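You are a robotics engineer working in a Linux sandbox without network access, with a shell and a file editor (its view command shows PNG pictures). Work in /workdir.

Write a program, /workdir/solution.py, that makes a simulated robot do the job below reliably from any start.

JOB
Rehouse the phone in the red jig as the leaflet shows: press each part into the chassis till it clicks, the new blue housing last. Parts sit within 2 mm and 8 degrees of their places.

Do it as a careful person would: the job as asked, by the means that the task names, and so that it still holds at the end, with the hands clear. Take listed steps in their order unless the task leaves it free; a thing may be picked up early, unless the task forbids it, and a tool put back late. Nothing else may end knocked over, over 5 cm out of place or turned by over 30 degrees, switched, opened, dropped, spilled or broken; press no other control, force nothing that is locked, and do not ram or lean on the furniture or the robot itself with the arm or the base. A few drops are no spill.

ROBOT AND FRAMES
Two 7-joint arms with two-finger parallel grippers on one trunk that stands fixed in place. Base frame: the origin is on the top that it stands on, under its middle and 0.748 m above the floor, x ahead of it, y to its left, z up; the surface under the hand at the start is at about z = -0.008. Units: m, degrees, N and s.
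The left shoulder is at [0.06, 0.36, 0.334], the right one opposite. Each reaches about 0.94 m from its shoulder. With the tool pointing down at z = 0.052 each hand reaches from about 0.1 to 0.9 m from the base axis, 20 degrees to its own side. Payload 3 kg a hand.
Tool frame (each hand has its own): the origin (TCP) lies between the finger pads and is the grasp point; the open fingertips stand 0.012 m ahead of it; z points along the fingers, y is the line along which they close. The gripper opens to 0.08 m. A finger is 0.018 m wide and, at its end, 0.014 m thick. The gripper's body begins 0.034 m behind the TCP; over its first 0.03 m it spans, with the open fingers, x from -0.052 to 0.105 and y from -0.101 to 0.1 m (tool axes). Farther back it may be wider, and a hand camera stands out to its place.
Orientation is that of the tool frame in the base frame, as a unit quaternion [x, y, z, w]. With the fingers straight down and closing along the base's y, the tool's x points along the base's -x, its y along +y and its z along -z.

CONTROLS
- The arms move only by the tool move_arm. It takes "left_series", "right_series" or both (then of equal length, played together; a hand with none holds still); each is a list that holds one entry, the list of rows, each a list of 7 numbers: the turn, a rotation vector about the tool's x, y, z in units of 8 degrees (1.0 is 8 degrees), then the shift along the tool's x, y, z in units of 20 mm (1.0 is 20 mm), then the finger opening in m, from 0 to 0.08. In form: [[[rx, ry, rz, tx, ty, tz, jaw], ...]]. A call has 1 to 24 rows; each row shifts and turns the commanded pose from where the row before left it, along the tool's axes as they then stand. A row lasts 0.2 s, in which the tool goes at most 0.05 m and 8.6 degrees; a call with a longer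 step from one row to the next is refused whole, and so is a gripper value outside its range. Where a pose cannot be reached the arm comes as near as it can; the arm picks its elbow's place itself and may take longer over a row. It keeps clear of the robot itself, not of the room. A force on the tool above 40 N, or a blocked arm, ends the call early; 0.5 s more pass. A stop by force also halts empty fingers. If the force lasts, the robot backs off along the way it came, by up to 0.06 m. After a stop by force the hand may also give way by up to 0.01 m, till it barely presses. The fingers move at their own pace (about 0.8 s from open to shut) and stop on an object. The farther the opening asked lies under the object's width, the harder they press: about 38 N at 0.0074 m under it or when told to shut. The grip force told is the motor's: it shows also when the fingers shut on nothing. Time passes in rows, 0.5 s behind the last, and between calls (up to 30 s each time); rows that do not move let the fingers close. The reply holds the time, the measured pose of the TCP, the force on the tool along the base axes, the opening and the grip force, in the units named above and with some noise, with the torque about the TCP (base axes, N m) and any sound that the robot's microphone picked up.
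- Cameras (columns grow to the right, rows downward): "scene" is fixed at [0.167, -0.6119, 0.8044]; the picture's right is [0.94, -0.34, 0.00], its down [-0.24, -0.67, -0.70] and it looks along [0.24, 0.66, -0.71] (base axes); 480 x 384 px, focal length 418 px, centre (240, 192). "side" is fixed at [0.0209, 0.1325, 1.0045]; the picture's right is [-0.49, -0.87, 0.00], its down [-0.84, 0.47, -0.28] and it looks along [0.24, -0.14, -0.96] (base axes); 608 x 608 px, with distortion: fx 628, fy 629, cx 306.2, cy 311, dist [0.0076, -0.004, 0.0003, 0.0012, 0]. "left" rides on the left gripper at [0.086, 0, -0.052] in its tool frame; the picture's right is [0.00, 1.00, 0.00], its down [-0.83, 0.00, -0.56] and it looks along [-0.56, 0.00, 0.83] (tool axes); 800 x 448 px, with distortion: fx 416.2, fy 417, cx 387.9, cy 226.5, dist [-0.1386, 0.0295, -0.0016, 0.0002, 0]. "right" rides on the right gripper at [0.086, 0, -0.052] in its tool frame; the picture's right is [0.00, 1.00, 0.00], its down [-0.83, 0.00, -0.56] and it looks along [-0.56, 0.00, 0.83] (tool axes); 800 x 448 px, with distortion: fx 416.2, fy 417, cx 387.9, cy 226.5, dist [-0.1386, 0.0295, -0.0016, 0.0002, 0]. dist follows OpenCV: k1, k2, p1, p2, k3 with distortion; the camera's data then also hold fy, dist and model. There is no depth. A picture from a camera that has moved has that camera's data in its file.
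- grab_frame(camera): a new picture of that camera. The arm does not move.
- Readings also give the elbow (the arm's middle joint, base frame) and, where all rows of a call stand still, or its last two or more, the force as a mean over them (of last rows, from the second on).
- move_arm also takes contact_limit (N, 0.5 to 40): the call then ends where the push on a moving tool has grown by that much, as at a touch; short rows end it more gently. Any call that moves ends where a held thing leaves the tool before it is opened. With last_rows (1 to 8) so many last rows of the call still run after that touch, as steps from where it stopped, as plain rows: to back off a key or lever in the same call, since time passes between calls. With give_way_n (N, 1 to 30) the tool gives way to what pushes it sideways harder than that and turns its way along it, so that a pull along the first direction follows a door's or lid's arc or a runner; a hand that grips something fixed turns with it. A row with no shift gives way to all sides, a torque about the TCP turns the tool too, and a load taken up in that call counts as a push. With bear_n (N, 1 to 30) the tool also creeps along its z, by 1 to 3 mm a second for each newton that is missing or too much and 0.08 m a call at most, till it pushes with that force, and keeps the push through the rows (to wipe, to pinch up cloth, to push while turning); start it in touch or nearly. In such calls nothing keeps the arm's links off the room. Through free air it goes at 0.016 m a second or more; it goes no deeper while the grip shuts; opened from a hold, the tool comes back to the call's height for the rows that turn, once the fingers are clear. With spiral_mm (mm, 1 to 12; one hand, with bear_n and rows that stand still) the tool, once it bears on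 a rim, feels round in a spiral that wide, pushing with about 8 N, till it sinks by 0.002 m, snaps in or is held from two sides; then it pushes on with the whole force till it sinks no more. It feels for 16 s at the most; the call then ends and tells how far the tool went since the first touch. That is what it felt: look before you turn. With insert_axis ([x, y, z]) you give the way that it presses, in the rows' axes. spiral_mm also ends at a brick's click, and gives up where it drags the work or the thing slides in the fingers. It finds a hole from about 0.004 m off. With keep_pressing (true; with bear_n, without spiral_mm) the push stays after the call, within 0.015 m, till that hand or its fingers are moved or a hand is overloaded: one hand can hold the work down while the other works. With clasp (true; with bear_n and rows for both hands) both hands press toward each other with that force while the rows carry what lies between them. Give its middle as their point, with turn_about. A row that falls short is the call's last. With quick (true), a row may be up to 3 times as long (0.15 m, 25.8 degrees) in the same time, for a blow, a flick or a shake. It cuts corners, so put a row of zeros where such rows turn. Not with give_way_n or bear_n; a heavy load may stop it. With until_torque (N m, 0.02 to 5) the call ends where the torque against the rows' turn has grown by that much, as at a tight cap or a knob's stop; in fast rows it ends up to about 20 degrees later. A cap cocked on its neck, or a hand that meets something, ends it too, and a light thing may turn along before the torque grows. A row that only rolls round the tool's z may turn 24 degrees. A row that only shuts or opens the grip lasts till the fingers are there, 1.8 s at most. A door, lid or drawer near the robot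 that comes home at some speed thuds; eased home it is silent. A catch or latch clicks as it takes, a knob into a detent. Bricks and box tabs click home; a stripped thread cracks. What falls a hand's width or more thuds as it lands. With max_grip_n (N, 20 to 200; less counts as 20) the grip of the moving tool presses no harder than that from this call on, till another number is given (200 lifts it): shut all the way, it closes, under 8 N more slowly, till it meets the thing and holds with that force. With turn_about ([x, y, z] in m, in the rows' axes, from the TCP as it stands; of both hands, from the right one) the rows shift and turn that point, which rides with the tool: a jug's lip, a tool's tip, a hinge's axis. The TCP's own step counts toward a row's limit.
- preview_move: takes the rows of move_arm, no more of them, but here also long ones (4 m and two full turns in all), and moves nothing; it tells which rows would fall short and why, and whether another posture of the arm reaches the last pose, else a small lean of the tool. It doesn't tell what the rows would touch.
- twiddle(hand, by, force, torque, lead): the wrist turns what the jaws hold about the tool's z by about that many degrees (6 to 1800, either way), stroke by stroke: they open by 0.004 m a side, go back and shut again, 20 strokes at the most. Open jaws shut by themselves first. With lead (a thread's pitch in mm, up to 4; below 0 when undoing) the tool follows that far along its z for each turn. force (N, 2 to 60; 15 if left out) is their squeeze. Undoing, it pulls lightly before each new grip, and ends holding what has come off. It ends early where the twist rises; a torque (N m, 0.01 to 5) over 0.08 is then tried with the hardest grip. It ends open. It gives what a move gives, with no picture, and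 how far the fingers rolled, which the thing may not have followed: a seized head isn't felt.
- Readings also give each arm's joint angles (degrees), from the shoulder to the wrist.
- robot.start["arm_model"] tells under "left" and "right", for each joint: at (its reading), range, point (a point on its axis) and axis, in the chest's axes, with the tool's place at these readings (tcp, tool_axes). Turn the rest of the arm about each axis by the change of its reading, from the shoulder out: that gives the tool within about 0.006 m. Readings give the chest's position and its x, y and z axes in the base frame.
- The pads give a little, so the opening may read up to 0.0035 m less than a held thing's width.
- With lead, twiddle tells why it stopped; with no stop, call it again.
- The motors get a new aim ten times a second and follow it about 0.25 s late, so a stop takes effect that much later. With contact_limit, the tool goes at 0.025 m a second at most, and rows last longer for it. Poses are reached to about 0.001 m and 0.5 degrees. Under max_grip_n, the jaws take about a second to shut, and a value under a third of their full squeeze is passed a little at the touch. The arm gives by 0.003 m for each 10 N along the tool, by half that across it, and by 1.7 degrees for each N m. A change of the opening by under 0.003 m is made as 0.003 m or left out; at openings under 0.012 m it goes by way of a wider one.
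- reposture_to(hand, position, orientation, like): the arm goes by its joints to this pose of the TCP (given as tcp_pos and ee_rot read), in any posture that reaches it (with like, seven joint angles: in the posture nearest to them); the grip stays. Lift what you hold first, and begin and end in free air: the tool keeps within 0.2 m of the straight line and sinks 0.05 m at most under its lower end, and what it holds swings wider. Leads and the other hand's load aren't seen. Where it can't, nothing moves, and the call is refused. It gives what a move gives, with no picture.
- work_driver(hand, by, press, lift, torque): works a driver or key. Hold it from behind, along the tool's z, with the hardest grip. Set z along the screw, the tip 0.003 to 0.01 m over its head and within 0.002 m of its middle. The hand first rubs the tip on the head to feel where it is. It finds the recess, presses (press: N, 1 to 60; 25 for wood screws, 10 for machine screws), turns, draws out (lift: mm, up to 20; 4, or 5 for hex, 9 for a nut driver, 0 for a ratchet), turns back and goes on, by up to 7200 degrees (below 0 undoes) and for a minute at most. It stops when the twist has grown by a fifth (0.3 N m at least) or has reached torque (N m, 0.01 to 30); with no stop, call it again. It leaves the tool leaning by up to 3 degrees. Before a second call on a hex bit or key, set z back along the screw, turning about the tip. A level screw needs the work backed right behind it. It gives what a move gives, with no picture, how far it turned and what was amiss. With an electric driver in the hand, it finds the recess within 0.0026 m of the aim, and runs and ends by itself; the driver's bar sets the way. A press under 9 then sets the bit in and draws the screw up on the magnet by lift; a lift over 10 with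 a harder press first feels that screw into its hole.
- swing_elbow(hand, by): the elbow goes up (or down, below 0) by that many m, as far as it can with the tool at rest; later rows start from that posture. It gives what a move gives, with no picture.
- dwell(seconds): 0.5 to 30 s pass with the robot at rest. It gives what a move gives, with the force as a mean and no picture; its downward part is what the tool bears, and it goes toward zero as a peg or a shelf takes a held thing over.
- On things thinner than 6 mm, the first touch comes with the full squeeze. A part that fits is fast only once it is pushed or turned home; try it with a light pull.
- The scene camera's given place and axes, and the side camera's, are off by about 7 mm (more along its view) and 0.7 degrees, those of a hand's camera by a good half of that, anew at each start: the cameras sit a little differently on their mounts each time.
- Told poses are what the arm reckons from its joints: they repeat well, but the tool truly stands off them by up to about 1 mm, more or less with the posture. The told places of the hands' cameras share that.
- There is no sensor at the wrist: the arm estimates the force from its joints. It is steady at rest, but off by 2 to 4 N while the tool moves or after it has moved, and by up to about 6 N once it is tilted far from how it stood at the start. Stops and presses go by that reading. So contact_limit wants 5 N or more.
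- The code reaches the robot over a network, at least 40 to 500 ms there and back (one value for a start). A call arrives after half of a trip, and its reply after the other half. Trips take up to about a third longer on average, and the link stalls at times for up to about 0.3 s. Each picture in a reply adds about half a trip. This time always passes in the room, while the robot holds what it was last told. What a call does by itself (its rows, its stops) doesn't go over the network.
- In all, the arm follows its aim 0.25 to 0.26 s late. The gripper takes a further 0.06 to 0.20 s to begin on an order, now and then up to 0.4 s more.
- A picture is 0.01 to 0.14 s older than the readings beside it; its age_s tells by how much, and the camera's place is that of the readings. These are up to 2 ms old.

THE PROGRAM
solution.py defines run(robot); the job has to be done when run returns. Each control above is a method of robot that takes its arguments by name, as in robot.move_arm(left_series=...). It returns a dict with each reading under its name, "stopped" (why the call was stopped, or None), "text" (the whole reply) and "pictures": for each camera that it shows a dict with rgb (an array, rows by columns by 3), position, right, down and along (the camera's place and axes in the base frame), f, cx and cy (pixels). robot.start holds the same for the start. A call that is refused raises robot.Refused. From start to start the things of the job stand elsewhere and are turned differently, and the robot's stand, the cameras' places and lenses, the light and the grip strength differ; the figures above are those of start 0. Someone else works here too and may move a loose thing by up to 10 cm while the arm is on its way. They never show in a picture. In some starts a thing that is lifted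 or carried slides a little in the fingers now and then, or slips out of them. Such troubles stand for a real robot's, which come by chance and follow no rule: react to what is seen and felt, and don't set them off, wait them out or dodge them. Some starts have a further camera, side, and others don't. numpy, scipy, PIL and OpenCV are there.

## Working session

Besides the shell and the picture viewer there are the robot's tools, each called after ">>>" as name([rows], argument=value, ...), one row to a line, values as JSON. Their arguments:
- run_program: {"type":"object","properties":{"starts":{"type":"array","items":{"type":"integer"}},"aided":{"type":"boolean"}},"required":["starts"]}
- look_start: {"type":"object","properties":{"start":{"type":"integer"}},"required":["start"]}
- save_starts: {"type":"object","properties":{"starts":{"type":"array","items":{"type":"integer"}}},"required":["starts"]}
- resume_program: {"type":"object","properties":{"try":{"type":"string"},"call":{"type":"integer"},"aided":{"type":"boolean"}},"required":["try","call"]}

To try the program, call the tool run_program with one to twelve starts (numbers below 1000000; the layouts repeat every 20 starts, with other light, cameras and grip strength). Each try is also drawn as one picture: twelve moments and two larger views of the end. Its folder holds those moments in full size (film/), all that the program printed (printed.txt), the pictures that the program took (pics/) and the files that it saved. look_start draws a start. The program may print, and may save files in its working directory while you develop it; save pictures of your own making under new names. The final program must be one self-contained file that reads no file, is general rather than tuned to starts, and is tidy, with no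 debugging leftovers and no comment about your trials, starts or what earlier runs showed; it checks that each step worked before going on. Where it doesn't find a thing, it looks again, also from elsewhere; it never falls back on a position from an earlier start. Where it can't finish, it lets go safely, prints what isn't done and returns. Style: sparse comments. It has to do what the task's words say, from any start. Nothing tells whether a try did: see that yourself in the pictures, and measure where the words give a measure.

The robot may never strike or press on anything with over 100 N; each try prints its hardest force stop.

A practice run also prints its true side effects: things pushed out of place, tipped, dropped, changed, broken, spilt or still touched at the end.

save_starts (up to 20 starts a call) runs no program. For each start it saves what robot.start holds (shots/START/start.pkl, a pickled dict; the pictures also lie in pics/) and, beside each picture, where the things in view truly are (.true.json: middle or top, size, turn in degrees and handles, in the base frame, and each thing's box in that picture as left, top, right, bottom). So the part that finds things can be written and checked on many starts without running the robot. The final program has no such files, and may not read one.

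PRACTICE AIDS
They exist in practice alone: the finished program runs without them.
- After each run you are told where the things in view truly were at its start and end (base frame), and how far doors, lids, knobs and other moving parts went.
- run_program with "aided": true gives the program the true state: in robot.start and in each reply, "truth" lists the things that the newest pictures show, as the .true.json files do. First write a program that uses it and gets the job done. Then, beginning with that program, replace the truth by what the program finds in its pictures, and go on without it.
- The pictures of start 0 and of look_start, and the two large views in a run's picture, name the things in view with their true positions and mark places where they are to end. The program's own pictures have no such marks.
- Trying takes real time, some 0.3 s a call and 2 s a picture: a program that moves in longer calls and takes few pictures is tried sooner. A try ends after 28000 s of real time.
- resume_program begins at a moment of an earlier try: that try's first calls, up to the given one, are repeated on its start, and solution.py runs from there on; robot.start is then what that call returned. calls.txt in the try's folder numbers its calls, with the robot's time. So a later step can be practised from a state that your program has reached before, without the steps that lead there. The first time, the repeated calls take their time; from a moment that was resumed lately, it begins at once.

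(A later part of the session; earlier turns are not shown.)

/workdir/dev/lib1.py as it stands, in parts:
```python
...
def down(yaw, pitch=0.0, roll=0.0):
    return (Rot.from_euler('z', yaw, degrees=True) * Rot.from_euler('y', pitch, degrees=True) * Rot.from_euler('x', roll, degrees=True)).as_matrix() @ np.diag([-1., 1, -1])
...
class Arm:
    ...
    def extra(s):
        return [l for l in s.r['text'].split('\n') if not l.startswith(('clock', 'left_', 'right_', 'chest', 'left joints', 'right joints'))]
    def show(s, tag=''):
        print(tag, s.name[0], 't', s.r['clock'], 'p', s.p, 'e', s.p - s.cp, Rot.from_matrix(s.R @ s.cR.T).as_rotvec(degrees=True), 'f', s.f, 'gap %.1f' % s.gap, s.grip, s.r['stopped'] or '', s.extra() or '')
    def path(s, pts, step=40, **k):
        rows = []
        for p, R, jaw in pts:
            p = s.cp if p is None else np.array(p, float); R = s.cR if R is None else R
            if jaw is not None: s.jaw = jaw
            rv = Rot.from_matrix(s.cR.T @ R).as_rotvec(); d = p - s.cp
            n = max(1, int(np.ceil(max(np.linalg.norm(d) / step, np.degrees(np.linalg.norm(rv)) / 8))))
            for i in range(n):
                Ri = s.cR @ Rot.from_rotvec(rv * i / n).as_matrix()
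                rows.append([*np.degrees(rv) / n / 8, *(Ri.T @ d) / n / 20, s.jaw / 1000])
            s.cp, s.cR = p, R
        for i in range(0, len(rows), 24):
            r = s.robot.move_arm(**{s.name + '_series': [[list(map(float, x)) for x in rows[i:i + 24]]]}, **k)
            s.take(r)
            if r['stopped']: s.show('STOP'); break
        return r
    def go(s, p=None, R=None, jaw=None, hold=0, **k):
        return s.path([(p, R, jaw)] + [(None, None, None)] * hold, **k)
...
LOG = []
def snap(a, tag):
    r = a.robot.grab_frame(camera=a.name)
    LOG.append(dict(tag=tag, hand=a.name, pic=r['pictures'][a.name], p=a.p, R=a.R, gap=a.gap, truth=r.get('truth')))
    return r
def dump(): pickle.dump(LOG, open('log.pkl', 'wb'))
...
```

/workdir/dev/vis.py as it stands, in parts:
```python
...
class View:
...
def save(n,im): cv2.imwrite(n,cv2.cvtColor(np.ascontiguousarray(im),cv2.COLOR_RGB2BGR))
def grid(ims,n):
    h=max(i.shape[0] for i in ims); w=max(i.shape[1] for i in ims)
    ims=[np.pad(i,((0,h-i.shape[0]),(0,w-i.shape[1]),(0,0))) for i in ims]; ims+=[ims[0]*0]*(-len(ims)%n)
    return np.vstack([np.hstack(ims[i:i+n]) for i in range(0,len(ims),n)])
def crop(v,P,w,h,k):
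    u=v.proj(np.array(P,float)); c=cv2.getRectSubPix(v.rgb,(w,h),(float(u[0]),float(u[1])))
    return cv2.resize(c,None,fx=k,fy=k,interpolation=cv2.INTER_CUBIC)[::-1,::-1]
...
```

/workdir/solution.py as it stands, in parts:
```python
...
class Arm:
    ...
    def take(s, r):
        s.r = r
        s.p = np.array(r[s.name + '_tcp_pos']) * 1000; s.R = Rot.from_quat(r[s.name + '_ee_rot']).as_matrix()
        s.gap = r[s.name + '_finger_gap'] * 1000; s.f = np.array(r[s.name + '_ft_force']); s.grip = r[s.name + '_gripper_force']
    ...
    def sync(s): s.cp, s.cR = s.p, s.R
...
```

View /workdir/v/a.png

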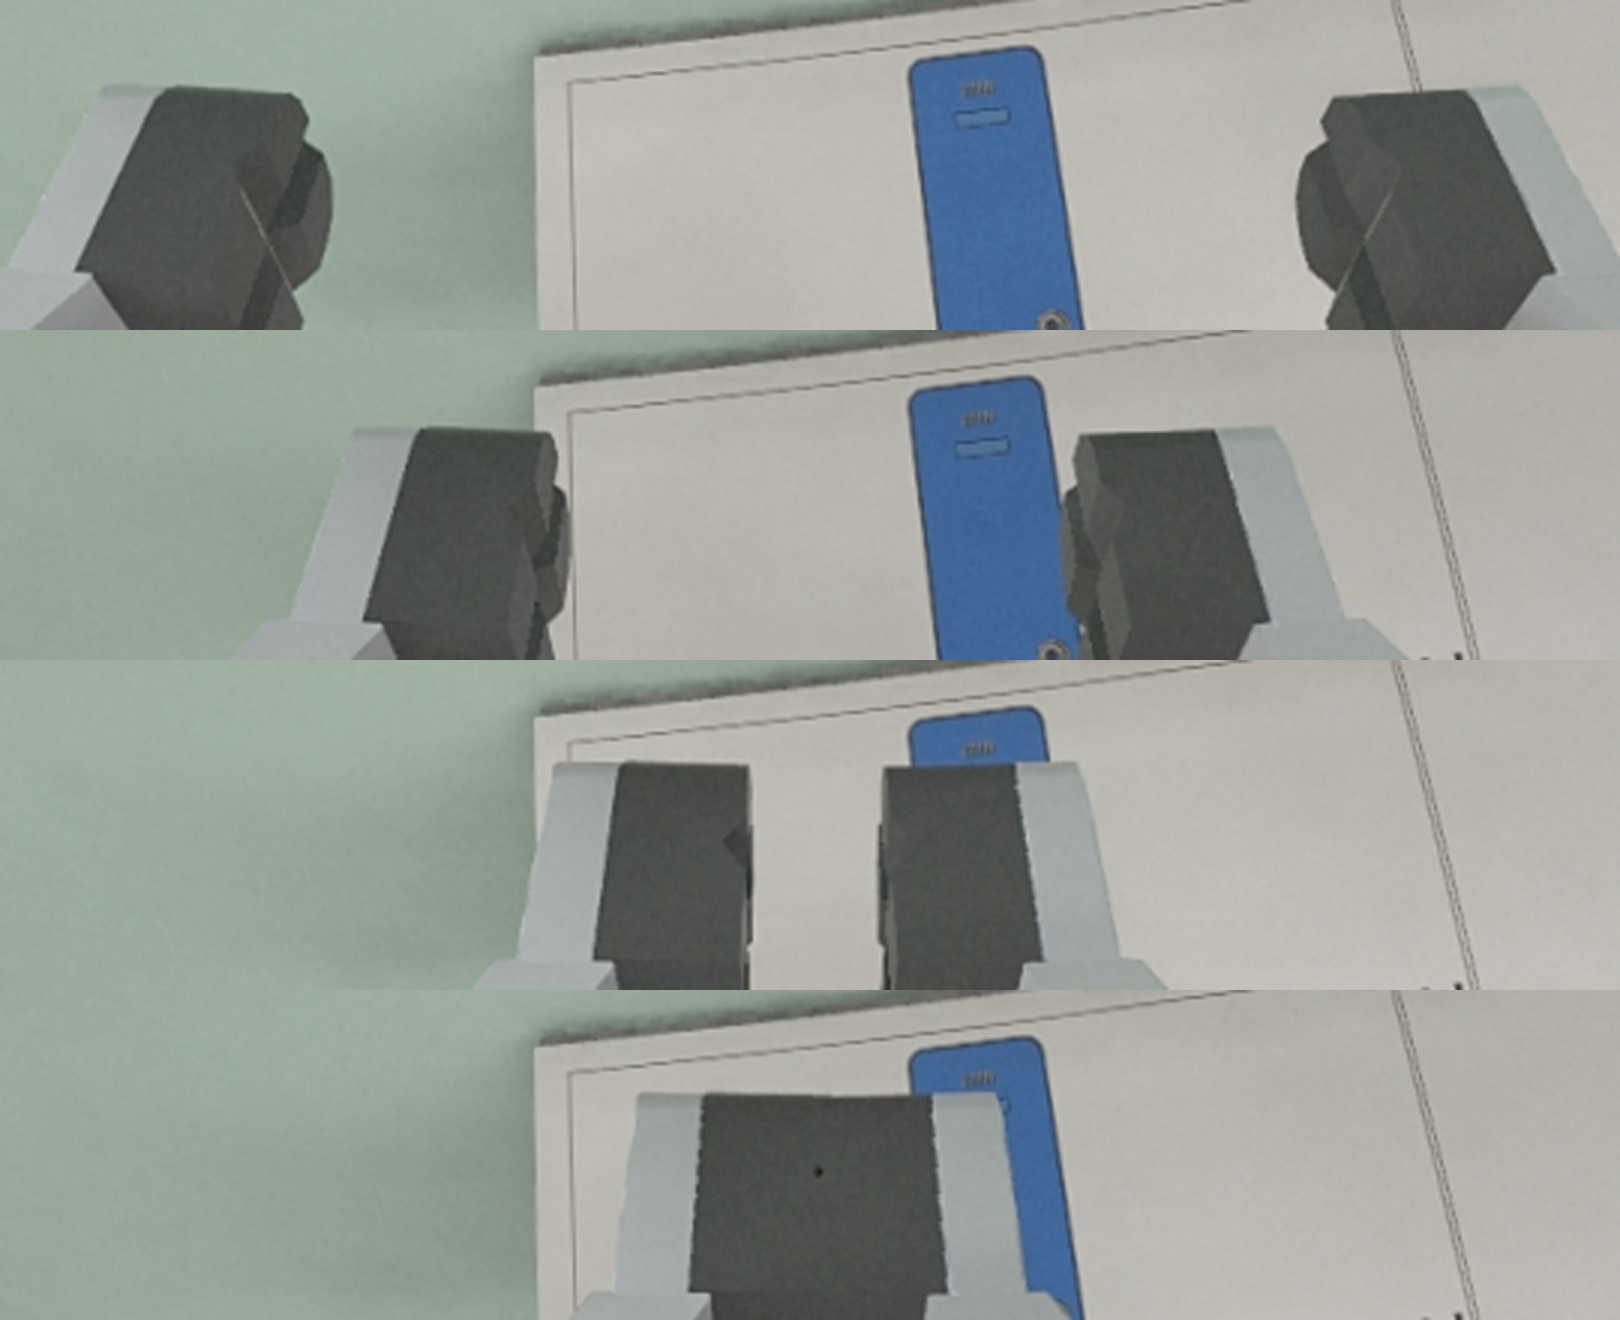

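View /workdir/v/b.png

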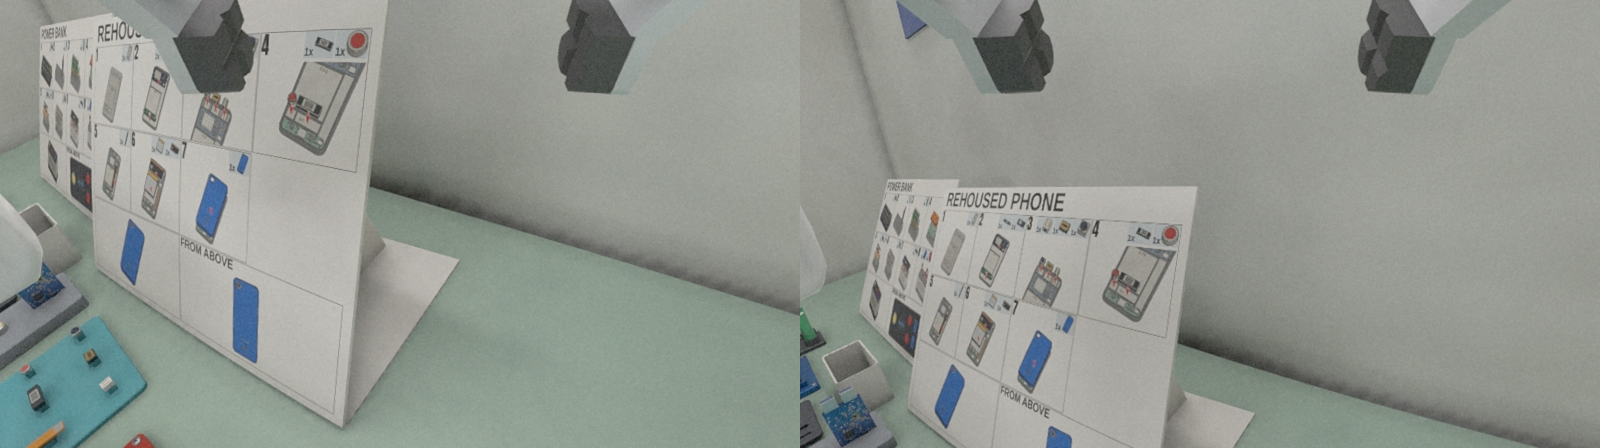

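```bash
cd /workdir; cat dev/lib1.py - > solution.py <<'E'
def place(pose, P):
    a = np.radians(pose[3]); c, s = np.cos(a), np.sin(a)
    return np.array(P, float) @ np.array([[c, s, 0], [-s, c, 0], [0, 0, 1]]) + np.asarray(pose[:3])
def probe(a, xy, yaw, jaw, z0, z1, tag):
    a.go([*xy[:2], 45], down(yaw), jaw, hold=1); a.go([*xy[:2], z0 + 3]); a.go([*xy[:2], z0], step=1); f0 = a.f[2]
    out = []
    for z in np.arange(z0 - 1.5, z1 - 2, -1.5):
        a.go([*xy[:2], z], step=.8)
        out.append('%.1f/%.1f' % (a.p[2], a.f[2] - f0))
        if a.f[2] - f0 > 6: break
    print(tag, 'jaw', jaw, *out, a.extra())
    a.go([*xy[:2], 45]); print('   back', a.p - a.cp)
def pinch(a, xy, yaw, w, zs, tag):
    a.go([*xy[:2], 45], down(yaw), w + 6, hold=1)
    for z in zs:
        a.go([*xy[:2], z], None, w + 6, step=5); a.go(jaw=max(0, w - 8), hold=5, max_grip_n=20); a.show(tag)
        a.go(jaw=w + 6, hold=3)
    a.go([*xy[:2], 45])
def run(robot):
    L, R = Arm(robot, 'left'), Arm(robot, 'right')
    R.go([400, -250, 330]); R.go([350, -350, 330], down(0))
    L.go([400, 270, 350], down(0)); L.go([300, 150, 100], down(0))
    J = (286.91, 1.52, 1.3, -84.34); G = (242.1, 191.2, 5, -85)
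    probe(L, place(J, (0, 0, 0)), 5.66, 70, 17, 10, 'jig plate')
    probe(L, place(J, (-5.7, -9, 0)), 5.66, 0, 20, 12, 'floor')
    probe(L, place(J, (0, -9, 0)), 5.66, 36, 22, 12, 'rim, outer tip')
    probe(L, place(J, (0, -9, 0)), 5.66, 53, 22, 12, 'rim, pad')
    probe(L, place(G, (0, 0, 0)), 5, 0, 25, 12, 'green top')
    probe(L, place(G, (0, 0, 0)), 5, 13, 25, 12, 'green')
    probe(L, (298.4, 169.25), 2, 0, 25, 12, 'speaker')
    probe(L, (295.75, 219.25), 4, 0, 25, 12, 'motor')
    pinch(L, (295.75, 219.25), 4, 10, (21.5, 20.5, 19.5, 18.5), 'motor')
    pinch(L, (298.4, 169.25), 2, 28, (22, 21, 20, 19), 'speaker')
    pinch(L, place(G, (0, -1.3, 0)), 5, 9, (20.5, 19.5, 18.7), 'green')
    pinch(L, place(G, (0, 0, 0)), 5, 52, (19, 17, 15), 'green')
    snap(L, 'x')
    L.go([350, 300, 250])
    B = (300, -160, 5, -104)
    R.go([300, -160, 100])
    probe(R, place(B, (-6, 0, 0)), -14, 0, 25, 12, 'can top')
    probe(R, place(B, (-6, 0, 0)), -14, 26, 25, 12, 'logic')
    pinch(R, place(B, (-6, 0, 0)), -14, 21, (20.5, 19.5, 18.7), 'can')
    pinch(R, place(B, (0, 0, 0)), -14, 52, (19, 17, 15), 'logic')
    snap(R, 'x')
    dump()
E
```

```text
(no output)
```

>>> run_program(starts=[0], aided=true)

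```text
start 0: the program ran to its end; ended at 200 s after 149 calls; force stops 6, the hardest at 70 N; side effects: none; picture: runs/006_start0/film.png
truly, at the start (base frame, m): blue logic board middle [0.3, -0.16, 0.007], turned -104.0 degrees; green socket board middle [0.242, 0.191, 0.007], turned -85.0 degrees; square camera middle [0.351, 0.222, 0.008], turned -87.0 degrees; gold earpiece middle [0.353, 0.172, 0.007], turned -89.0 degrees; white headphone jack middle [0.356, 0.122, 0.008], turned -84.0 degrees; round vibration motor middle [0.296, 0.219, 0.007], turned -86.0 degrees; long loudspeaker middle [0.299, 0.169, 0.007], turned -88.0 degrees; orange link strip middle [0.273, 0.113, 0.007], turned -90.0 degrees; black board shield middle [0.241, -0.149, 0.007], turned -99.0 degrees; small phone battery middle [0.174, -0.136, 0.008], turned -101.0 degrees; new blue housing middle [0.216, -0.24, 0.009], turned -103.0 degrees; phone leaflet middle [0.529, 0.156, 0.125], turned -80.0 degrees; large parts mat middle [0.225, -0.195, 0.002], turned -101.0 degrees; stripped phone chassis middle [0.287, 0.001, 0.005], turned -84.0 degrees; blue charging board middle [0.339, 0.316, 0.034], turned -84.0 degrees
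truly, at the end (base frame, m): blue logic board middle [0.3, -0.16, 0.007], turned -104.0 degrees; green socket board middle [0.293, 0.219, 0.0], turned -86.0 degrees; square camera middle [0.364, 0.218, 0.008], turned -91.0 degrees; gold earpiece middle [0.365, 0.168, 0.007], turned -92.0 degrees; white headphone jack middle [0.366, 0.118, 0.008], turned -87.0 degrees; round vibration motor middle [0.305, 0.219, 0.003], turned -85.0 degrees; long loudspeaker middle [0.33, 0.166, 0.0], turned -90.0 degrees; orange link strip middle [0.283, 0.113, 0.007], turned -93.0 degrees; black board shield middle [0.242, -0.149, 0.007], turned -99.0 degrees; small phone battery middle [0.174, -0.136, 0.008], turned -101.0 degrees; new blue housing middle [0.216, -0.24, 0.009], turned -103.0 degrees; small parts mat middle [0.312, 0.167, -0.002], turned -90.0 degrees; blue port bung middle [0.243, 0.285, 0.01], turned -84.0 degrees; large parts mat middle [0.225, -0.195, 0.002], turned -101.0 degrees; red button middle [0.199, 0.281, 0.01], turned -84.0 degrees; peg holder middle [0.271, 0.311, 0.0], turned -84.0 degrees
it at 60 N (the readings are from after the stop); the commanded pose is now the measured one']
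STOP l t 132.3 p [241.4 191.5  10. ] e [-0.7  0.3 -9. ] [-0.11 -0.    0.16] f [ 0.8 10.3 24.8] gap 58.3 0.1 stopped in row 1 (left hand): the force on the tool passed its limit at 53 N (the readings are from after the stop); the commanded pose is now the measured one ['stops so far: 6, the hardest at 70 N', 'stopped in row 1 (left hand): the force on the tool passed its limit at 53 N (the readings are from after the stop); the commanded pose is now the measured one']
green l t 132.3 p [241.4 191.5  10. ] e [-0.7  0.3 -9. ] [-0.11 -0.    0.16] f [ 0.8 10.3 24.8] gap 58.3 0.1 stopped in row 1 (left hand): the force on the tool passed its limit at 53 N (the readings are from after the stop); the commanded pose is now the measured one ['stops so far: 6, the hardest at 70 N', 'stopped in row 1 (left hand): the force on the tool passed its limit at 53 N (the readings are from after the stop); the commanded pose is now the measured one']
green l t 136.9 p [241.4 191.3   9.9] e [-0.7  0.1 -7.1] [-0.11 -0.    0.16] f [1.3 0.8 6.6] gap 44.0 1.2  ['stops so far: 6, the hardest at 70 N']
green l t 142.2 p [241.3 191.3   9.9] e [-0.8  0.1 -5.1] [-0.11 -0.    0.16] f [ 2.   2.8 15.4] gap 44.0 1.1  ['stops so far: 6, the hardest at 70 N']
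can top jaw 0 22.4/-0.1 21.3/0.2 20.8/7.9 ['stops so far: 6, the hardest at 70 N']
   back [ 0.05  0.48 -1.7 ]
logic jaw 26 22.5/0.8 20.9/-0.1 19.8/2.0 19.6/7.4 ['stops so far: 6, the hardest at 70 N']
   back [ 0.05  0.48 -1.3 ]
can r t 169.5 p [ 301.5 -154.    19.7] e [ 0.05  0.18 -0.8 ] [-0.04 -0.34 -0.01] f [0.2 1.  5.8] gap 20.0 17.9  ['stops so far: 6, the hardest at 70 N']
can r t 174.7 p [ 301.4 -154.    19.6] e [-0.05  0.18  0.1 ] [-0.03 -0.23 -0.01] f [-0.3  0.7  9.4] gap 20.0 17.6  ['stops so far: 6, the hardest at 70 N']
can r t 180.0 p [ 301.  -154.3   19.6] e [-0.45 -0.12  0.9 ] [-0.01 -0.11 -0.14] f [-0.2 -0.3  9.1] gap 20.0 17.7  ['stops so far: 6, the hardest at 70 N']
logic r t 187.9 p [ 300.1 -159.9   17.6] e [ 0.1  0.1 -1.4] [ 0.    0.   -0.01] f [-0.9  1.6  1.5] gap 50.5 18.5  ['stops so far: 6, the hardest at 70 N']
logic r t 192.8 p [ 300.3 -159.8   15.5] e [ 0.3  0.2 -1.5] [ 0.    0.   -0.14] f [-0.9  0.1 -0.1] gap 50.5 17.4  ['stops so far: 6, the hardest at 70 N']
logic r t 197.6 p [ 300.3 -159.8   13.6] e [ 0.3  0.2 -1.4] [ 0.    0.   -0.14] f [-0.6  2.2  1. ] gap 50.5 17.3  ['stops so far: 6, the hardest at 70 N']
```

```bash
cd /workdir; cat $(ls -d runs/* | tail -1)/printed.txt | tr -s ' ' | head -24
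```

```text
jig plate jaw 70 16.2/0.0 14.7/0.4 13.9/3.8 13.9/9.9 []
 back [-0.81 -0.12 -0.1 ]
floor jaw 0 17.9/0.2 17.0/0.2 16.1/3.8 16.0/10.8 []
 back [-0.19 -0.8 -0.5 ]
rim, outer tip jaw 36 20.4/0.8 19.3/2.8 19.1/7.3 []
 back [ 0.05 0.37 -1.2 ]
rim, pad jaw 53 20.1/0.2 19.3/3.9 19.1/10.0 []
 back [ 0.45 0.07 -1.2 ]
green top jaw 0 22.4/-0.5 21.2/2.7 20.8/6.4 []
 back [ -0.1 -0.3 -23. ]
STOP l t 51.1 p [241.9 191.7 19. ] e [-0.2 0.5 -9. ] [-0.11 -0.12 0.16] f [1.5 1.3 2.9] gap 13.0 0.0 stopped in row 1 (left hand): the force on the tool passed its limit at 54 N (the readings are from after the stop); the commanded pose is now the measured one ['stops so far: 1, the hardest at 54 N', 'stopped in row 1 (left hand): the force on the tool passed its limit at 54 N (the readings are from after the stop); the commanded pose is now the measured one']
green jaw 13 18.6/15.8 ['stops so far: 1, the hardest at 54 N']
 back [ -0.7 0.4 -26. ]
STOP l t 56.2 p [298.3 169.5 16.6] e [ -0.1 0.25 -11.4 ] [ 0. -0.11 0.06] f [0.7 0.5 1.6] gap 7.8 37.8 stopped in row 1 (left hand): the force on the tool passed its limit at 70 N (the readings are from after the stop); the commanded pose is now the measured one ['stops so far: 2, the hardest at 70 N', 'stopped in row 1 (left hand): the force on the tool passed its limit at 70 N (the readings are from after the stop); the commanded pose is now the measured one']
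speaker jaw 0 16.0/4.1 15.9/15.8 ['stops so far: 2, the hardest at 70 N']
 back [ -0.1 0.65 -11.5 ]
motor jaw 0 12.8/4.5 12.7/11.6 ['stops so far: 2, the hardest at 70 N']
 back [ -0.65 0.35 -12.1 ]
STOP l t 69.6 p [295.5 219.5 12.6] e [-0.25 0.25 -8.9 ] [ 0.12 -0.11 0.01] f [ 0.5 0.4 -0.6] gap 15.9 0.0 stopped in row 5 (left hand): the force on the tool passed its limit at 40 N (the readings are from after the stop); the commanded pose is now the measured one ['stops so far: 3, the hardest at 70 N', 'stopped in row 5 (left hand): the force on the tool passed its limit at 40 N (the readings are from after the stop); the commanded pose is now the measured one']
motor l t 72.0 p [295.5 219.6 12.6] e [-0.25 0.35 -8.9 ] [ 0.12 -0.11 0.01] f [ 0.4 0.4 -0.5] gap 7.8 25.7 ['stops so far: 3, the hardest at 70 N']
motor l t 76.6 p [295.5 219.2 12.5] e [-0.25 -0.05 -8. ] [-0.11 -0.12 -0.1 ] f [1. 0.2 3.4] gap 7.8 26.3 ['stops so far: 3, the hardest at 70 N']
motor l t 81.9 p [295.4 219.7 12.3] e [-0.35 0.45 -7.2 ] [-0.11 -0.12 -0.22] f [0.8 2.3 7.2] gap 7.8 27.1 ['stops so far: 3, the hardest at 70 N']
motor l t 87.2 p [295.2 220.3 12.4] e [-0.55 1.05 -6.1 ] [-0.11 -0.23 -0.22] f [ 1.6 2.8 11.2] gap 8.1 26.0 ['stops so far: 3, the hardest at 70 N']
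speaker l t 95.1 p [298.1 169.7 12.7] e [-0.3 0.45 -9.3 ] [ 0. -0.11 0.06] f [-0.8 -0.5 -0.7] gap 20.0 0.1 ['stops so far: 3, the hardest at 70 N']
```

```bash
cd /workdir; python3 - <<'E'
s=open('solution.py').read()
s=s[:s.index('def run(robot)')]+'''
def run(robot):
    L, R = Arm(robot, 'left'), Arm(robot, 'right')
    L.go([400, 270, 350], down(0)); L.go([300, 150, 100], down(0))
    for ax, v in ((3, .002), (3, .004), (3, -.006), (3, .0149), (3, -.0126), (2, .004), (2, -.006), (2, .0149), (2, -.0129)):
        p0, R0 = L.p, L.R; row = [0.] * 6 + [.08]; row[ax] = v
        for k in range(3): L.take(robot.move_arm(left_series=[[row] * 24]))
        print(ax, v, 'expected', v * 72 * (20 if ax > 2 else 8), R0.T @ (L.p - p0), Rot.from_matrix(R0.T @ L.R).as_rotvec(degrees=True))
    L.sync()
    print(robot.preview_move(left_series=[[[0, 0, 0, 1, 0, 0, .08]]]))
    r = robot.preview_move(left_series=[[[0, 0, 0, 1, 0, 0, .08], [0, 0, 0, 9, 9, 0, .08]]]); print(r)
    G = (242.1, 191.2, 5, -85)
    probe(L, place(G, (0, 0, 0)), 5, 0, 25, 12, 'green top'); print({k: v for k, v in L.r.items() if not k.startswith(('left', 'right', 'chest', 'text'))}, L.extra())
    L.rows = None
    L.take(robot.move_arm(left_series=[[[0, 0, 0, 0, 0, -.5, 0.]]])); L.show()
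'''
open('solution.py','w').write(s)
E
```

```text
(no output)
```

>>> run_program(starts=[0])

```text
start 0: the program ran to its end; ended at 160 s after 38 calls; force stops 0; side effects: none; picture: runs/007_start0/film.png
truly, at the start (base frame, m): blue logic board middle [0.3, -0.16, 0.007], turned -104.0 degrees; green socket board middle [0.242, 0.191, 0.007], turned -85.0 degrees; square camera middle [0.351, 0.222, 0.008], turned -87.0 degrees; gold earpiece middle [0.353, 0.172, 0.007], turned -89.0 degrees; white headphone jack middle [0.356, 0.122, 0.008], turned -84.0 degrees; round vibration motor middle [0.296, 0.219, 0.007], turned -86.0 degrees; long loudspeaker middle [0.299, 0.169, 0.007], turned -88.0 degrees; orange link strip middle [0.273, 0.113, 0.007], turned -90.0 degrees; black board shield middle [0.241, -0.149, 0.007], turned -99.0 degrees; small phone battery middle [0.174, -0.136, 0.008], turned -101.0 degrees; new blue housing middle [0.216, -0.24, 0.009], turned -103.0 degrees; phone leaflet middle [0.529, 0.156, 0.125], turned -80.0 degrees; large parts mat middle [0.225, -0.195, 0.002], turned -101.0 degrees; stripped phone chassis middle [0.287, 0.001, 0.005], turned -84.0 degrees; blue charging board middle [0.339, 0.316, 0.034], turned -84.0 degrees
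truly, at the end (base frame, m): blue logic board middle [0.3, -0.16, 0.007], turned -104.0 degrees; green socket board middle [0.242, 0.191, 0.007], turned -85.0 degrees; square camera middle [0.351, 0.222, 0.008], turned -87.0 degrees; gold earpiece middle [0.353, 0.172, 0.007], turned -89.0 degrees; white headphone jack middle [0.356, 0.122, 0.008], turned -84.0 degrees; round vibration motor middle [0.296, 0.219, 0.007], turned -86.0 degrees; long loudspeaker middle [0.299, 0.169, 0.007], turned -88.0 degrees; orange link strip middle [0.273, 0.113, 0.007], turned -90.0 degrees; black board shield middle [0.241, -0.149, 0.007], turned -99.0 degrees; small phone battery middle [0.174, -0.136, 0.008], turned -101.0 degrees; new blue housing middle [0.216, -0.24, 0.009], turned -103.0 degrees; small parts mat middle [0.299, 0.169, -0.002], turned -87.0 degrees; blue port bung middle [0.243, 0.285, 0.01], turned -84.0 degrees; red button middle [0.199, 0.281, 0.01], turned -84.0 degrees; silver torch lens middle [0.281, 0.312, 0.01], turned -84.0 degrees; peg holder middle [0.271, 0.311, 0.0], turned -84.0 degrees
3 0.002 expected 2.8800000000000003 [-0.6 -0.4 -0.1] [0.11 0.   0.11]
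3 0.004 expected 5.760000000000001 [ 7.4   0.31 -0.3 ] [0. 0. 0.]
3 -0.006 expected -8.64 [-7.6  -0.32  0.5 ] [0. 0. 0.]
3 0.0149 expected 21.456 [21.5   0.34 -0.4 ] [0. 0. 0.]
3 -0.0126 expected -18.144 [-20.8   -0.64   0.3 ] [0. 0. 0.]
2 0.004 expected 2.3040000000000003 [ 0.1  0.  -0.4] [0.   0.   2.06]
2 -0.006 expected -3.456 [0.  0.1 0.2] [ 0.    0.   -3.55]
2 0.0149 expected 8.5824 [-0.2  -0.11 -0.2 ] [-0.    0.11  8.49]
2 -0.0129 expected -7.4304 [-0.09  0.11 -0.1 ] [ 0.01 -0.   -7.  ]
{'stopped': None, 'text': 'every row is in reach', 'every row is in reach': '', 'pictures': {}}
{'stopped': None, 'text': 'left hand would fall short: row 2 (row 2: joint 4 at its end (1 is at the shoulder); short by 0.208 m and 0.0 degrees; no clear posture reaches the last pose from here)', 'left hand would fall short': 'row 2 (row 2: joint 4 at its end (1 is at the shoulder); short by 0.208 m and 0.0 degrees; no clear posture reaches the last pose from here)', 'pictures': {}}
green top jaw 0 23.6/0.4 21.5/10.5 []
   back [ 0.3 -0.2 -0.3]
{'stopped': None, 'clock': 158.7, 'pictures': {}} []
 l t 159.6 p [242.5 191.1  54.3] e [ 0.4 -0.1  9.3] [0.11 0.12 0.04] f [ 1.3 -0.8 -2.3] gap 0.0 29.7
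```

```bash
cd /workdir; cat $(ls -d runs/* | tail -1)/printed.txt | tr -s ' ' | head -9
```

```text
3 0.002 expected 2.8800000000000003 [-0.6 -0.4 -0.1] [0.11 0. 0.11]
3 0.004 expected 5.760000000000001 [ 7.4 0.31 -0.3 ] [0. 0. 0.]
3 -0.006 expected -8.64 [-7.6 -0.32 0.5 ] [0. 0. 0.]
3 0.0149 expected 21.456 [21.5 0.34 -0.4 ] [0. 0. 0.]
3 -0.0126 expected -18.144 [-20.8 -0.64 0.3 ] [0. 0. 0.]
2 0.004 expected 2.3040000000000003 [ 0.1 0. -0.4] [0. 0. 2.06]
2 -0.006 expected -3.456 [0. 0.1 0.2] [ 0. 0. -3.55]
2 0.0149 expected 8.5824 [-0.2 -0.11 -0.2 ] [-0. 0.11 8.49]
2 -0.0129 expected -7.4304 [-0.09 0.11 -0.1 ] [ 0.01 -0. -7. ]
```

```bash
cd /workdir; python3 - <<'E'
s=open('dev/lib1.py').read()
a=s.index('    def path('); b=s.index('    def go(')
s=s[:a]+'''    def path(s, pts, step=40, touch=False, **k):
        rows = []
        for p, R, jaw in pts:
            p = s.cp if p is None else np.round(np.array(p, float), 1); R = s.cR if R is None else R
            if jaw is not None: s.jaw = jaw
            rv = Rot.from_matrix(s.cR.T @ R).as_rotvec(); d = p - s.cp
            n = max(1, int(np.ceil(max(np.linalg.norm(d) / step, np.degrees(np.linalg.norm(rv)) / 8))))
            for i in range(n):
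                Ri = s.cR @ Rot.from_rotvec(rv * i / n).as_matrix()
                rows.append([*np.degrees(rv) / n / 8, *(Ri.T @ (np.round(d * (i + 1) / n, 1) - np.round(d * i / n, 1))) / 20, s.jaw / 1000])
            s.cp, s.cR = p, R
        for i in range(0, len(rows), 24):
            r = s.robot.move_arm(**{s.name + '_series': [[list(map(float, x)) for x in rows[i:i + 24]]]}, **k)
            s.take(r)
            if s.extra(): print('   >>', s.extra())
            if r['stopped'] or 'measured one' in r['text'] or 'out of reach' in r['text']: s.show('STOP'); s.sync(); return r
        if not touch and np.linalg.norm(s.p - s.cp) > 4: s.show('SHORT'); dump(); raise SystemExit
        return r
'''+s[b:]
s=s.replace(", s.r['stopped'] or '', s.extra() or '')",")")
s+='''def place(pose, P):
    a = np.radians(pose[3]); c, s = np.cos(a), np.sin(a)
    return np.array(P, float) @ np.array([[c, s, 0], [-s, c, 0], [0, 0, 1]]) + np.asarray(pose[:3])
def settle(a, T, tol=.2, n=6):
    for i in range(n):
        e = a.p - T
        if abs(e).max() <= tol: break
        a.go(a.cp - .7 * e, hold=1)
'''
open('dev/lib1.py','w').write(s)
E
cat dev/lib1.py - > solution.py <<'E'
J = (286.91, 1.52, 1.3, -84.34)
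def do(a, tag, P, w, zg, seat, off=(0, 0), turn=0, g=(0, 0)):
    print('====', tag)
    T = place(P, (*g, 0)); T[2] = zg
    a.go([*T[:2], 45], down(P[3] + 90 + turn), w + 6); a.go(T + [0, 0, 6]); a.go(T, step=2, touch=True); settle(a, T, .3, 3)
    a.go(jaw=max(0, w - 8), hold=5, max_grip_n=20); a.show('grip')
    o = a.R.T @ (T - a.p); o[1:] = 0
    a.go([*T[:2], 35], step=5); snap(a, tag + ' held')
    S = place(J, (seat[0] + off[0] + g[0], seat[1] + off[1] + g[1], 0)); Rs = down(J[3] + 90 + turn); S = S - Rs @ o; S[2] = zg + 3.5
    a.go([*S[:2], 35], Rs, step=20); a.go(S + [0, 0, 2], step=3); a.go(S, step=1); settle(a, S); print('hover', a.p - S); a.show(); snap(a, tag + ' hover'); f0 = a.f
    for i in range(14):
        a.go(a.cp - [0, 0, 1], step=.5, touch=True); print('  ', a.p - [*S[:2], zg], a.f - f0, '%.1f' % a.gap)
        if (a.f - f0)[2] > 27 or 'click' in a.r['text']: break
    snap(a, tag + ' in')
    a.go([*a.cp[:2], a.p[2]], touch=True); a.go(jaw=w + 4, hold=3, touch=True); a.go([*a.cp[:2], 35], step=5); snap(a, tag + ' done')
    print([t for t in LOG[-1]['truth'] if tag in t['name'] or 'chassis' in t['name']])
def run(robot):
    L, R = Arm(robot, 'left'), Arm(robot, 'right')
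    R.go([400, -250, 330]); R.go([350, -350, 330], down(0))
    L.go([400, 270, 350], down(0)); L.go([300, 150, 100], down(0))
    do(L, 'green', (242.1, 191.2, 5, -85), 9, 19.6, (0, -52.6), g=(0, -1.3))
    do(L, 'earpiece', (353.5, 172.45, 5, -89), 14, 19.8, (0, 51.05))
    do(L, 'motor', (295.75, 219.25, 5, -86), 10, 19.5, (-20.7, -40))
    do(L, 'speaker', (298.4, 169.25, 5, -88), 28, 20.2, (.3, -40), off=(0, .8))
    do(L, 'jack', (356.6, 122.06, 5, -84), 8, 20.4, (17, 51.05))
    dump()
E
```

```text
(no output)
```

>>> run_program(starts=[0], aided=true)

```text
start 0: the program ran to its end; ended at 186 s after 169 calls; force stops 0; side effects: none; picture: runs/008_start0/film.png
truly, at the start (base frame, m): blue logic board middle [0.3, -0.16, 0.007], turned -104.0 degrees; green socket board middle [0.242, 0.191, 0.007], turned -85.0 degrees; square camera middle [0.351, 0.222, 0.008], turned -87.0 degrees; gold earpiece middle [0.353, 0.172, 0.007], turned -89.0 degrees; white headphone jack middle [0.356, 0.122, 0.008], turned -84.0 degrees; round vibration motor middle [0.296, 0.219, 0.007], turned -86.0 degrees; long loudspeaker middle [0.299, 0.169, 0.007], turned -88.0 degrees; orange link strip middle [0.273, 0.113, 0.007], turned -90.0 degrees; black board shield middle [0.241, -0.149, 0.007], turned -99.0 degrees; small phone battery middle [0.174, -0.136, 0.008], turned -101.0 degrees; new blue housing middle [0.216, -0.24, 0.009], turned -103.0 degrees; phone leaflet middle [0.529, 0.156, 0.125], turned -80.0 degrees; large parts mat middle [0.225, -0.195, 0.002], turned -101.0 degrees; stripped phone chassis middle [0.287, 0.001, 0.005], turned -84.0 degrees; blue charging board middle [0.339, 0.316, 0.034], turned -84.0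 degrees
truly, at the end (base frame, m): blue logic board middle [0.3, -0.16, 0.007], turned -104.0 degrees; green socket board middle [0.235, -0.003, 0.008], turned -84.0 degrees; square camera middle [0.351, 0.222, 0.008], turned -87.0 degrees; gold earpiece middle [0.338, 0.007, 0.007], turned -84.0 degrees; white headphone jack middle [0.339, -0.01, 0.008], turned -86.0 degrees; round vibration motor middle [0.245, 0.018, 0.007], turned -84.0 degrees; long loudspeaker middle [0.247, -0.002, 0.008], turned -84.0 degrees; orange link strip middle [0.273, 0.113, 0.007], turned -90.0 degrees; black board shield middle [0.241, -0.149, 0.007], turned -99.0 degrees; small phone battery middle [0.174, -0.136, 0.008], turned -101.0 degrees; new blue housing middle [0.216, -0.24, 0.009], turned -103.0 degrees; stripped phone chassis middle [0.287, 0.002, 0.005], turned -84.0 degrees; small parts mat middle [0.299, 0.169, -0.002], turned -87.0 degrees; large parts mat middle [0.225, -0.195, 0.002], turned -101.0 degrees; phone leaflet middle [0.529, 0.156, 0.125], turned -80.0 degrees; blue port bung middle [0.243, 0.285, 0.01], turned -84.0 degrees
 'round vibration motor', 'centre': [0.245, 0.018, 0.007], 'size': [0.01, 0.01, 0.004], 'yaw': -84.0, 'tilt': 0, 'foot_top_z': [0.004, 0.009]}, {'name': 'stripped phone chassis', 'centre': [0.287, 0.001, 0.005], 'size': [0.058, 0.123, 0.006], 'yaw': -84.0, 'tilt': 0, 'foot_top_z': [0.002, 0.007]}]
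==== speaker
grip l t 123.3 p [298.  169.5  20.1] e [-0.5 -0.2 -0.2] [ 0.23 -0.11 -0.17] f [ 1.4  0.1 -0.9] gap 27.0 17.1
hover [ 0.16  0.18 -0.2 ]
 l t 133.6 p [247.7  -2.5  23.5] e [ 0.2 -0.2 -0.3] [ 0.01 -0.23 -0.04] f [ 0.7 -0.5  0.1] gap 27.0 17.4
   [-0.44 -0.22  2.3 ] [-1.5 -0.1  0.1] 27.0
   [-0.64 -0.12  1.4 ] [-1.9 -0.1 -1. ] 27.0
   [-0.64 -0.12  1.3 ] [-1.9  0.5  2.2] 27.0
   [-0.64 -0.22  1.2 ] [-2.4  0.9  5.2] 27.0
   [-0.64 -0.22  1.1 ] [-3.6 -0.6  8.5] 27.0
   [-0.64 -0.32  1.  ] [-3.4  2.  12.3] 27.0
   [-0.64 -0.32  1.  ] [-4.4  0.  15.2] 27.0
   [-0.64 -0.32  0.9 ] [-4.9  0.4 18.6] 27.0
   [-0.64 -0.32  0.9 ] [-4.7  0.4 18.4] 27.0
   [-0.54 -0.42  0.7 ] [-5.3  0.6 21.8] 27.0
   [-0.54 -0.52  0.7 ] [-5.8  0.9 25. ] 27.0
   [-0.44 -0.52  0.6 ] [-6.6  1.1 28.5] 27.0
[{'name': 'long loudspeaker', 'centre': [0.247, -0.002, 0.008], 'size': [0.028, 0.01, 0.005], 'yaw': -84.0, 'tilt': 0, 'foot_top_z': [0.006, 0.011]}, {'name': 'stripped phone chassis', 'centre': [0.287, 0.002, 0.005], 'size': [0.058, 0.123, 0.006], 'yaw': -85.0, 'tilt': 0, 'foot_top_z': [0.002, 0.007]}]
==== jack
grip l t 156.4 p [356.4 121.8  20.3] e [-0.2 -0.3 -0.1] [-0.11 -0.12 -0.04] f [ 0.7  0.2 -0.8] gap 7.0 31.1
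hover [-0.16  0.18  0.3 ]
 l t 168.4 p [339.  -10.2  24.2] e [-0.3 -0.4  0.1] [ 0.01 -0.11 -0.04] f [ 1.9 -1.  -1.1] gap 6.7 31.2
   [-0.16  0.28  2.9 ] [0.1 0.4 1.5] 6.7
   [-0.06  0.18  2.6 ] [-0.4  0.8  3.9] 7.0
   [ 0.34 -0.12  2.2 ] [-1.3  0.2  6.2] 7.0
   >> ['heard: snap']
   [ 0.44 -0.32  1.2 ] [-3.2  0.8  7.6] 7.0
   [ 0.44 -0.32  1.1 ] [-3.8  1.2 10.2] 7.0
   [ 0.44 -0.32  0.9 ] [-4.4  1.5 13.1] 7.0
   [ 0.44 -0.32  0.9 ] [-4.4  1.5 13.2] 7.0
   [ 0.44 -0.32  0.8 ] [-5.1  1.9 16.1] 7.0
   [ 0.24 -0.22  0.6 ] [-6.   2.2 19. ] 7.0
   [ 0.24 -0.32  0.5 ] [-6.6  2.6 21.9] 7.0
   [ 0.24 -0.32  0.4 ] [-4.6  1.8 24.2] 7.0
   [ 0.24 -0.32  0.3 ] [-5.1  2.2 27.3] 7.0
[{'name': 'white headphone jack', 'centre': [0.339, -0.01, 0.008], 'size': [0.008, 0.01, 0.005], 'yaw': -86.0, 'tilt': 0, 'foot_top_z': [0.006, 0.011]}, {'name': 'stripped phone chassis', 'centre': [0.287, 0.002, 0.005], 'size': [0.058, 0.123, 0.006], 'yaw': -84.0, 'tilt': 0, 'foot_top_z': [0.002, 0.007]}]
```

```bash
cd /workdir; cat $(ls -d runs/* | tail -1)/printed.txt | tr -s ' ' | cut -c1-330 | head -75
```

```text
==== green
grip l t 17.4 p [240.1 191.2 19.7] e [-0.4 -0.2 0.7] [ 0.12 -0.11 0.04] f [0.1 0. 3.7] gap 7.8 28.6
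hover [ 0.12 -0.04 0.1 ]
 l t 24.1 p [232.7 -3.9 23.2] e [0.1 0. 0.1] [ 0.11 0.12 -0.04] f [1.3 0.6 0.1] gap 7.8 28.9
 [-0.08 0.26 2.5 ] [-0.4 -1.1 0.4] 7.8
 [ 0.02 -0.14 1.7 ] [ 0.1 -0.5 -0.3] 7.8
 [ 0.12 -0.24 1.5 ] [ 0.4 -0.7 2.1] 7.8
 [ 0.22 -0.34 1.5 ] [-0.9 0. 5.9] 7.8
 [ 0.22 -0.54 1.4 ] [-1.8 0.2 8.9] 7.8
 >> ['heard: snap']
 [ 0.32 -0.74 0.6 ] [-2.6 1. 10.2] 7.8
 [ 0.32 -0.74 0.6 ] [-3.2 -1.2 12. ] 7.8
 [ 0.32 -0.74 0.6 ] [-3.5 -0.7 15.1] 7.8
 [ 0.32 -0.74 0.5 ] [-4.1 -0.1 18.4] 7.8
 [ 0.32 -0.74 0.5 ] [-4.6 0.4 21.8] 7.8
 [ 0.32 -0.84 0.5 ] [-5.1 0.7 25.2] 7.8
 [ 0.32 -0.84 0.4 ] [-5.7 1.4 28.4] 7.8
 >> ['heard: pop']
[{'name': 'green socket board', 'centre': [0.234, -0.004, 0.008], 'size': [0.051, 0.011, 0.004], 'yaw': -85.0, 'tilt': 0, 'foot_top_z': [0.006, 0.01]}, {'name': 'stripped phone chassis', 'centre': [0.287, 0.001, 0.005], 'size': [0.058, 0.123, 0.006], 'yaw': -84.0, 'tilt': 0, 'foot_top_z': [0.002, 0.007]}]
==== earpiece
grip l t 50.3 p [353.4 173.1 19.7] e [-0.1 0.9 0.1] [0.11 0. 0.26] f [-0.5 -0.5 -1.7] gap 13.2 17.5
hover [ 0.07 -0.05 -0.1 ]
 l t 59.8 p [337.7 6.5 23.2] e [0.3 0.4 0. ] [-0.13 0.22 0.07] f [ 0.1 0.1 -1.4] gap 13.2 18.0
 [0.07 0.05 2.3 ] [ 0.7 0.3 -0.1] 13.2
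 [ 0.27 -0.05 1.5 ] [0.7 0.6 0.3] 13.2
 [ 0.27 -0.05 0.9 ] [0.7 0.1 2.9] 13.2
 [ 0.27 -0.05 0.8 ] [0.1 0.4 4.8] 13.2
 [ 0.37 -0.15 0.7 ] [-0.6 0.8 7.9] 13.2
 [ 0.37 -0.25 0.6 ] [-1.4 1.4 10.9] 13.2
 [ 0.37 -0.35 0.6 ] [-2.3 1.7 14. ] 13.2
 [ 0.37 -0.55 0.5 ] [-2.9 2.3 16.9] 13.2
 [ 0.37 -0.75 0.3 ] [-3.7 2.7 20.1] 13.2
 [ 0.37 -0.85 0.3 ] [-1.6 2. 22.2] 13.2
 [ 0.37 -0.95 0.2 ] [-3.1 0.3 25. ] 13.2
 [ 0.37 -0.95 0.2 ] [-3.8 0.8 28.3] 13.2
[{'name': 'gold earpiece', 'centre': [0.338, 0.007, 0.008], 'size': [0.014, 0.01, 0.005], 'yaw': -84.0, 'tilt': 0, 'foot_top_z': [0.006, 0.01]}, {'name': 'stripped phone chassis', 'centre': [0.287, 0.002, 0.005], 'size': [0.058, 0.123, 0.006], 'yaw': -84.0, 'tilt': 0, 'foot_top_z': [0.002, 0.007]}]
==== motor
grip l t 85.8 p [296.5 219.7 19.7] e [0.5 0.6 0.2] [-0.23 -0.12 0.13] f [0.4 0.3 0.2] gap 7.8 28.1
hover [-0.34 -0.25 -0.1 ]
 l t 98.7 p [245.5 18. 22.9] e [-0.2 0.1 -0.1] [0. 0. 0.07] f [ 0.8 1. -0.4] gap 7.8 28.4
 [-0.14 -0.45 2.4 ] [ 0.2 -0.9 -0.6] 7.8
 [-0.44 -0.25 1.3 ] [-0.2 -0.4 0. ] 7.8
 [-0.54 -0.35 1.2 ] [ 0.4 -1. 1.8] 7.8
 [-0.24 -0.45 0.9 ] [-0.5 -0.1 9.2] 7.8
 [-0.14 -0.45 1. ] [ 0.3 -0.6 7.6] 7.8
 [-0.04 -0.35 0.8 ] [-1.7 -1.7 10.1] 7.8
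 [ 0.46 -0.65 0.8 ] [-2.3 0.7 13.7] 7.8
 >> ['heard: snap']
 [ 0.36 -0.65 0.4 ] [-3.9 -1.4 15.9] 7.8
 [ 0.36 -0.65 0.4 ] [-4.5 -0.9 20.4] 7.8
 [ 0.36 -0.65 0.3 ] [-5. -0.6 23.7] 7.8
 [ 0.36 -0.65 0.3 ] [-5.5 -0.4 27.3] 7.8
 >> ['stopped in row 1 (left hand): the held thing left the tool; the commanded pose is now the measured one']
STOP l t 111.5 p [246.4 18.4 21.4] e [0.7 0.5 1.6] [-0.01 0.11 0.07] f [-0.9 0.3 1.1] gap 1.1 0.0
[{'name': 'round vibration motor', 'centre': [0.245, 0.018, 0.007], 'size': [0.01, 0.01, 0.004], 'yaw': -84.0, 'tilt': 0, 'foot_top_z': [0.004, 0.009]}, {'name': 'stripped phone chassis', 'centre': [0.287, 0.001, 0.005], 'size': [0.058, 0.123, 0.006], 'yaw': -84.0, 'tilt': 0, 'foot_top_z': [0.002, 0.007]}]
==== speaker
grip l t 123.3 p [298. 169.5 20.1] e [-0.5 -0.2 -0.2] [ 0.23 -0.11 -0.17] f [ 1.4 0.1 -0.9] gap 27.0 17.1
hover [ 0.16 0.18 -0.2 ]
 l t 133.6 p [247.7 -2.5 23.5] e [ 0.2 -0.2 -0.3] [ 0.01 -0.23 -0.04] f [ 0.7 -0.5 0.1] gap 27.0 17.4
 [-0.44 -0.22 2.3 ] [-1.5 -0.1 0.1] 27.0
 [-0.64 -0.12 1.4 ] [-1.9 -0.1 -1. ] 27.0
 [-0.64 -0.12 1.3 ] [-1.9 0.5 2.2] 27.0
 [-0.64 -0.22 1.2 ] [-2.4 0.9 5.2] 27.0
 [-0.64 -0.22 1.1 ] [-3.6 -0.6 8.5] 27.0
 [-0.64 -0.32 1. ] [-3.4 2. 12.3] 27.0
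 [-0.64 -0.32 1. ] [-4.4 0. 15.2] 27.0
 [-0.64 -0.32 0.9 ] [-4.9 0.4 18.6] 27.0
 [-0.64 -0.32 0.9 ] [-4.7 0.4 18.4] 27.0
 [-0.54 -0.42 0.7 ] [-5.3 0.6 21.8] 27.0
 [-0.54 -0.52 0.7 ] [-5.8 0.9 25. ] 27.0
 [-0.44 -0.52 0.6 ] [-6.6 1.1 28.5] 27.0
[{'name': 'long loudspeaker', 'centre': [0.247, -0.002, 0.008], 'size': [0.028, 0.01, 0.005], 'yaw': -84.0, 'tilt': 0, 'foot_top_z': [0.006, 0.011]}, {'name': 'stripped phone chassis', 'centre': [0.287, 0.002, 0.005], 'size': [0.058, 0.123, 0.006], 'yaw': -85.0, 'tilt': 0, 'foot_top_z': [0.002, 0.007]}]
==== jack
grip l t 156.4 p [356.4 121.8 20.3] e [-0.2 -0.3 -0.1] [-0.11 -0.12 -0.04] f [ 0.7 0.2 -0.8] gap 7.0 31.1
hover [-0.16 0.18 0.3 ]
```

```bash
cd /workdir; cat > dev/m4.py <<'E'
from edge import *
L=pickle.load(open('runs/008_start0/log.pkl','rb'));x=np.load('dev/m2.npy')
V=[View(l['pic'],x[:6]) for l in L]
J = (286.91, 1.52, 1.3, -84.34)
S=dict(green=(0,-52.6),earpiece=(0,51),motor=(-20.7,-40),speaker=(.3,-40),jack=(17,51))
g=lambda im:(255*(im/255.)**.7).astype(np.uint8)
a=[g(crop(v,place(J,np.array([*S[l['tag'].split()[0]],5])),176,100,3)) for v,l in zip(V,L) if 'held' not in l['tag']]
save('v/a.png',grid(a,3))
E
python3 dev/m4.py
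```

```text
(no output)
```

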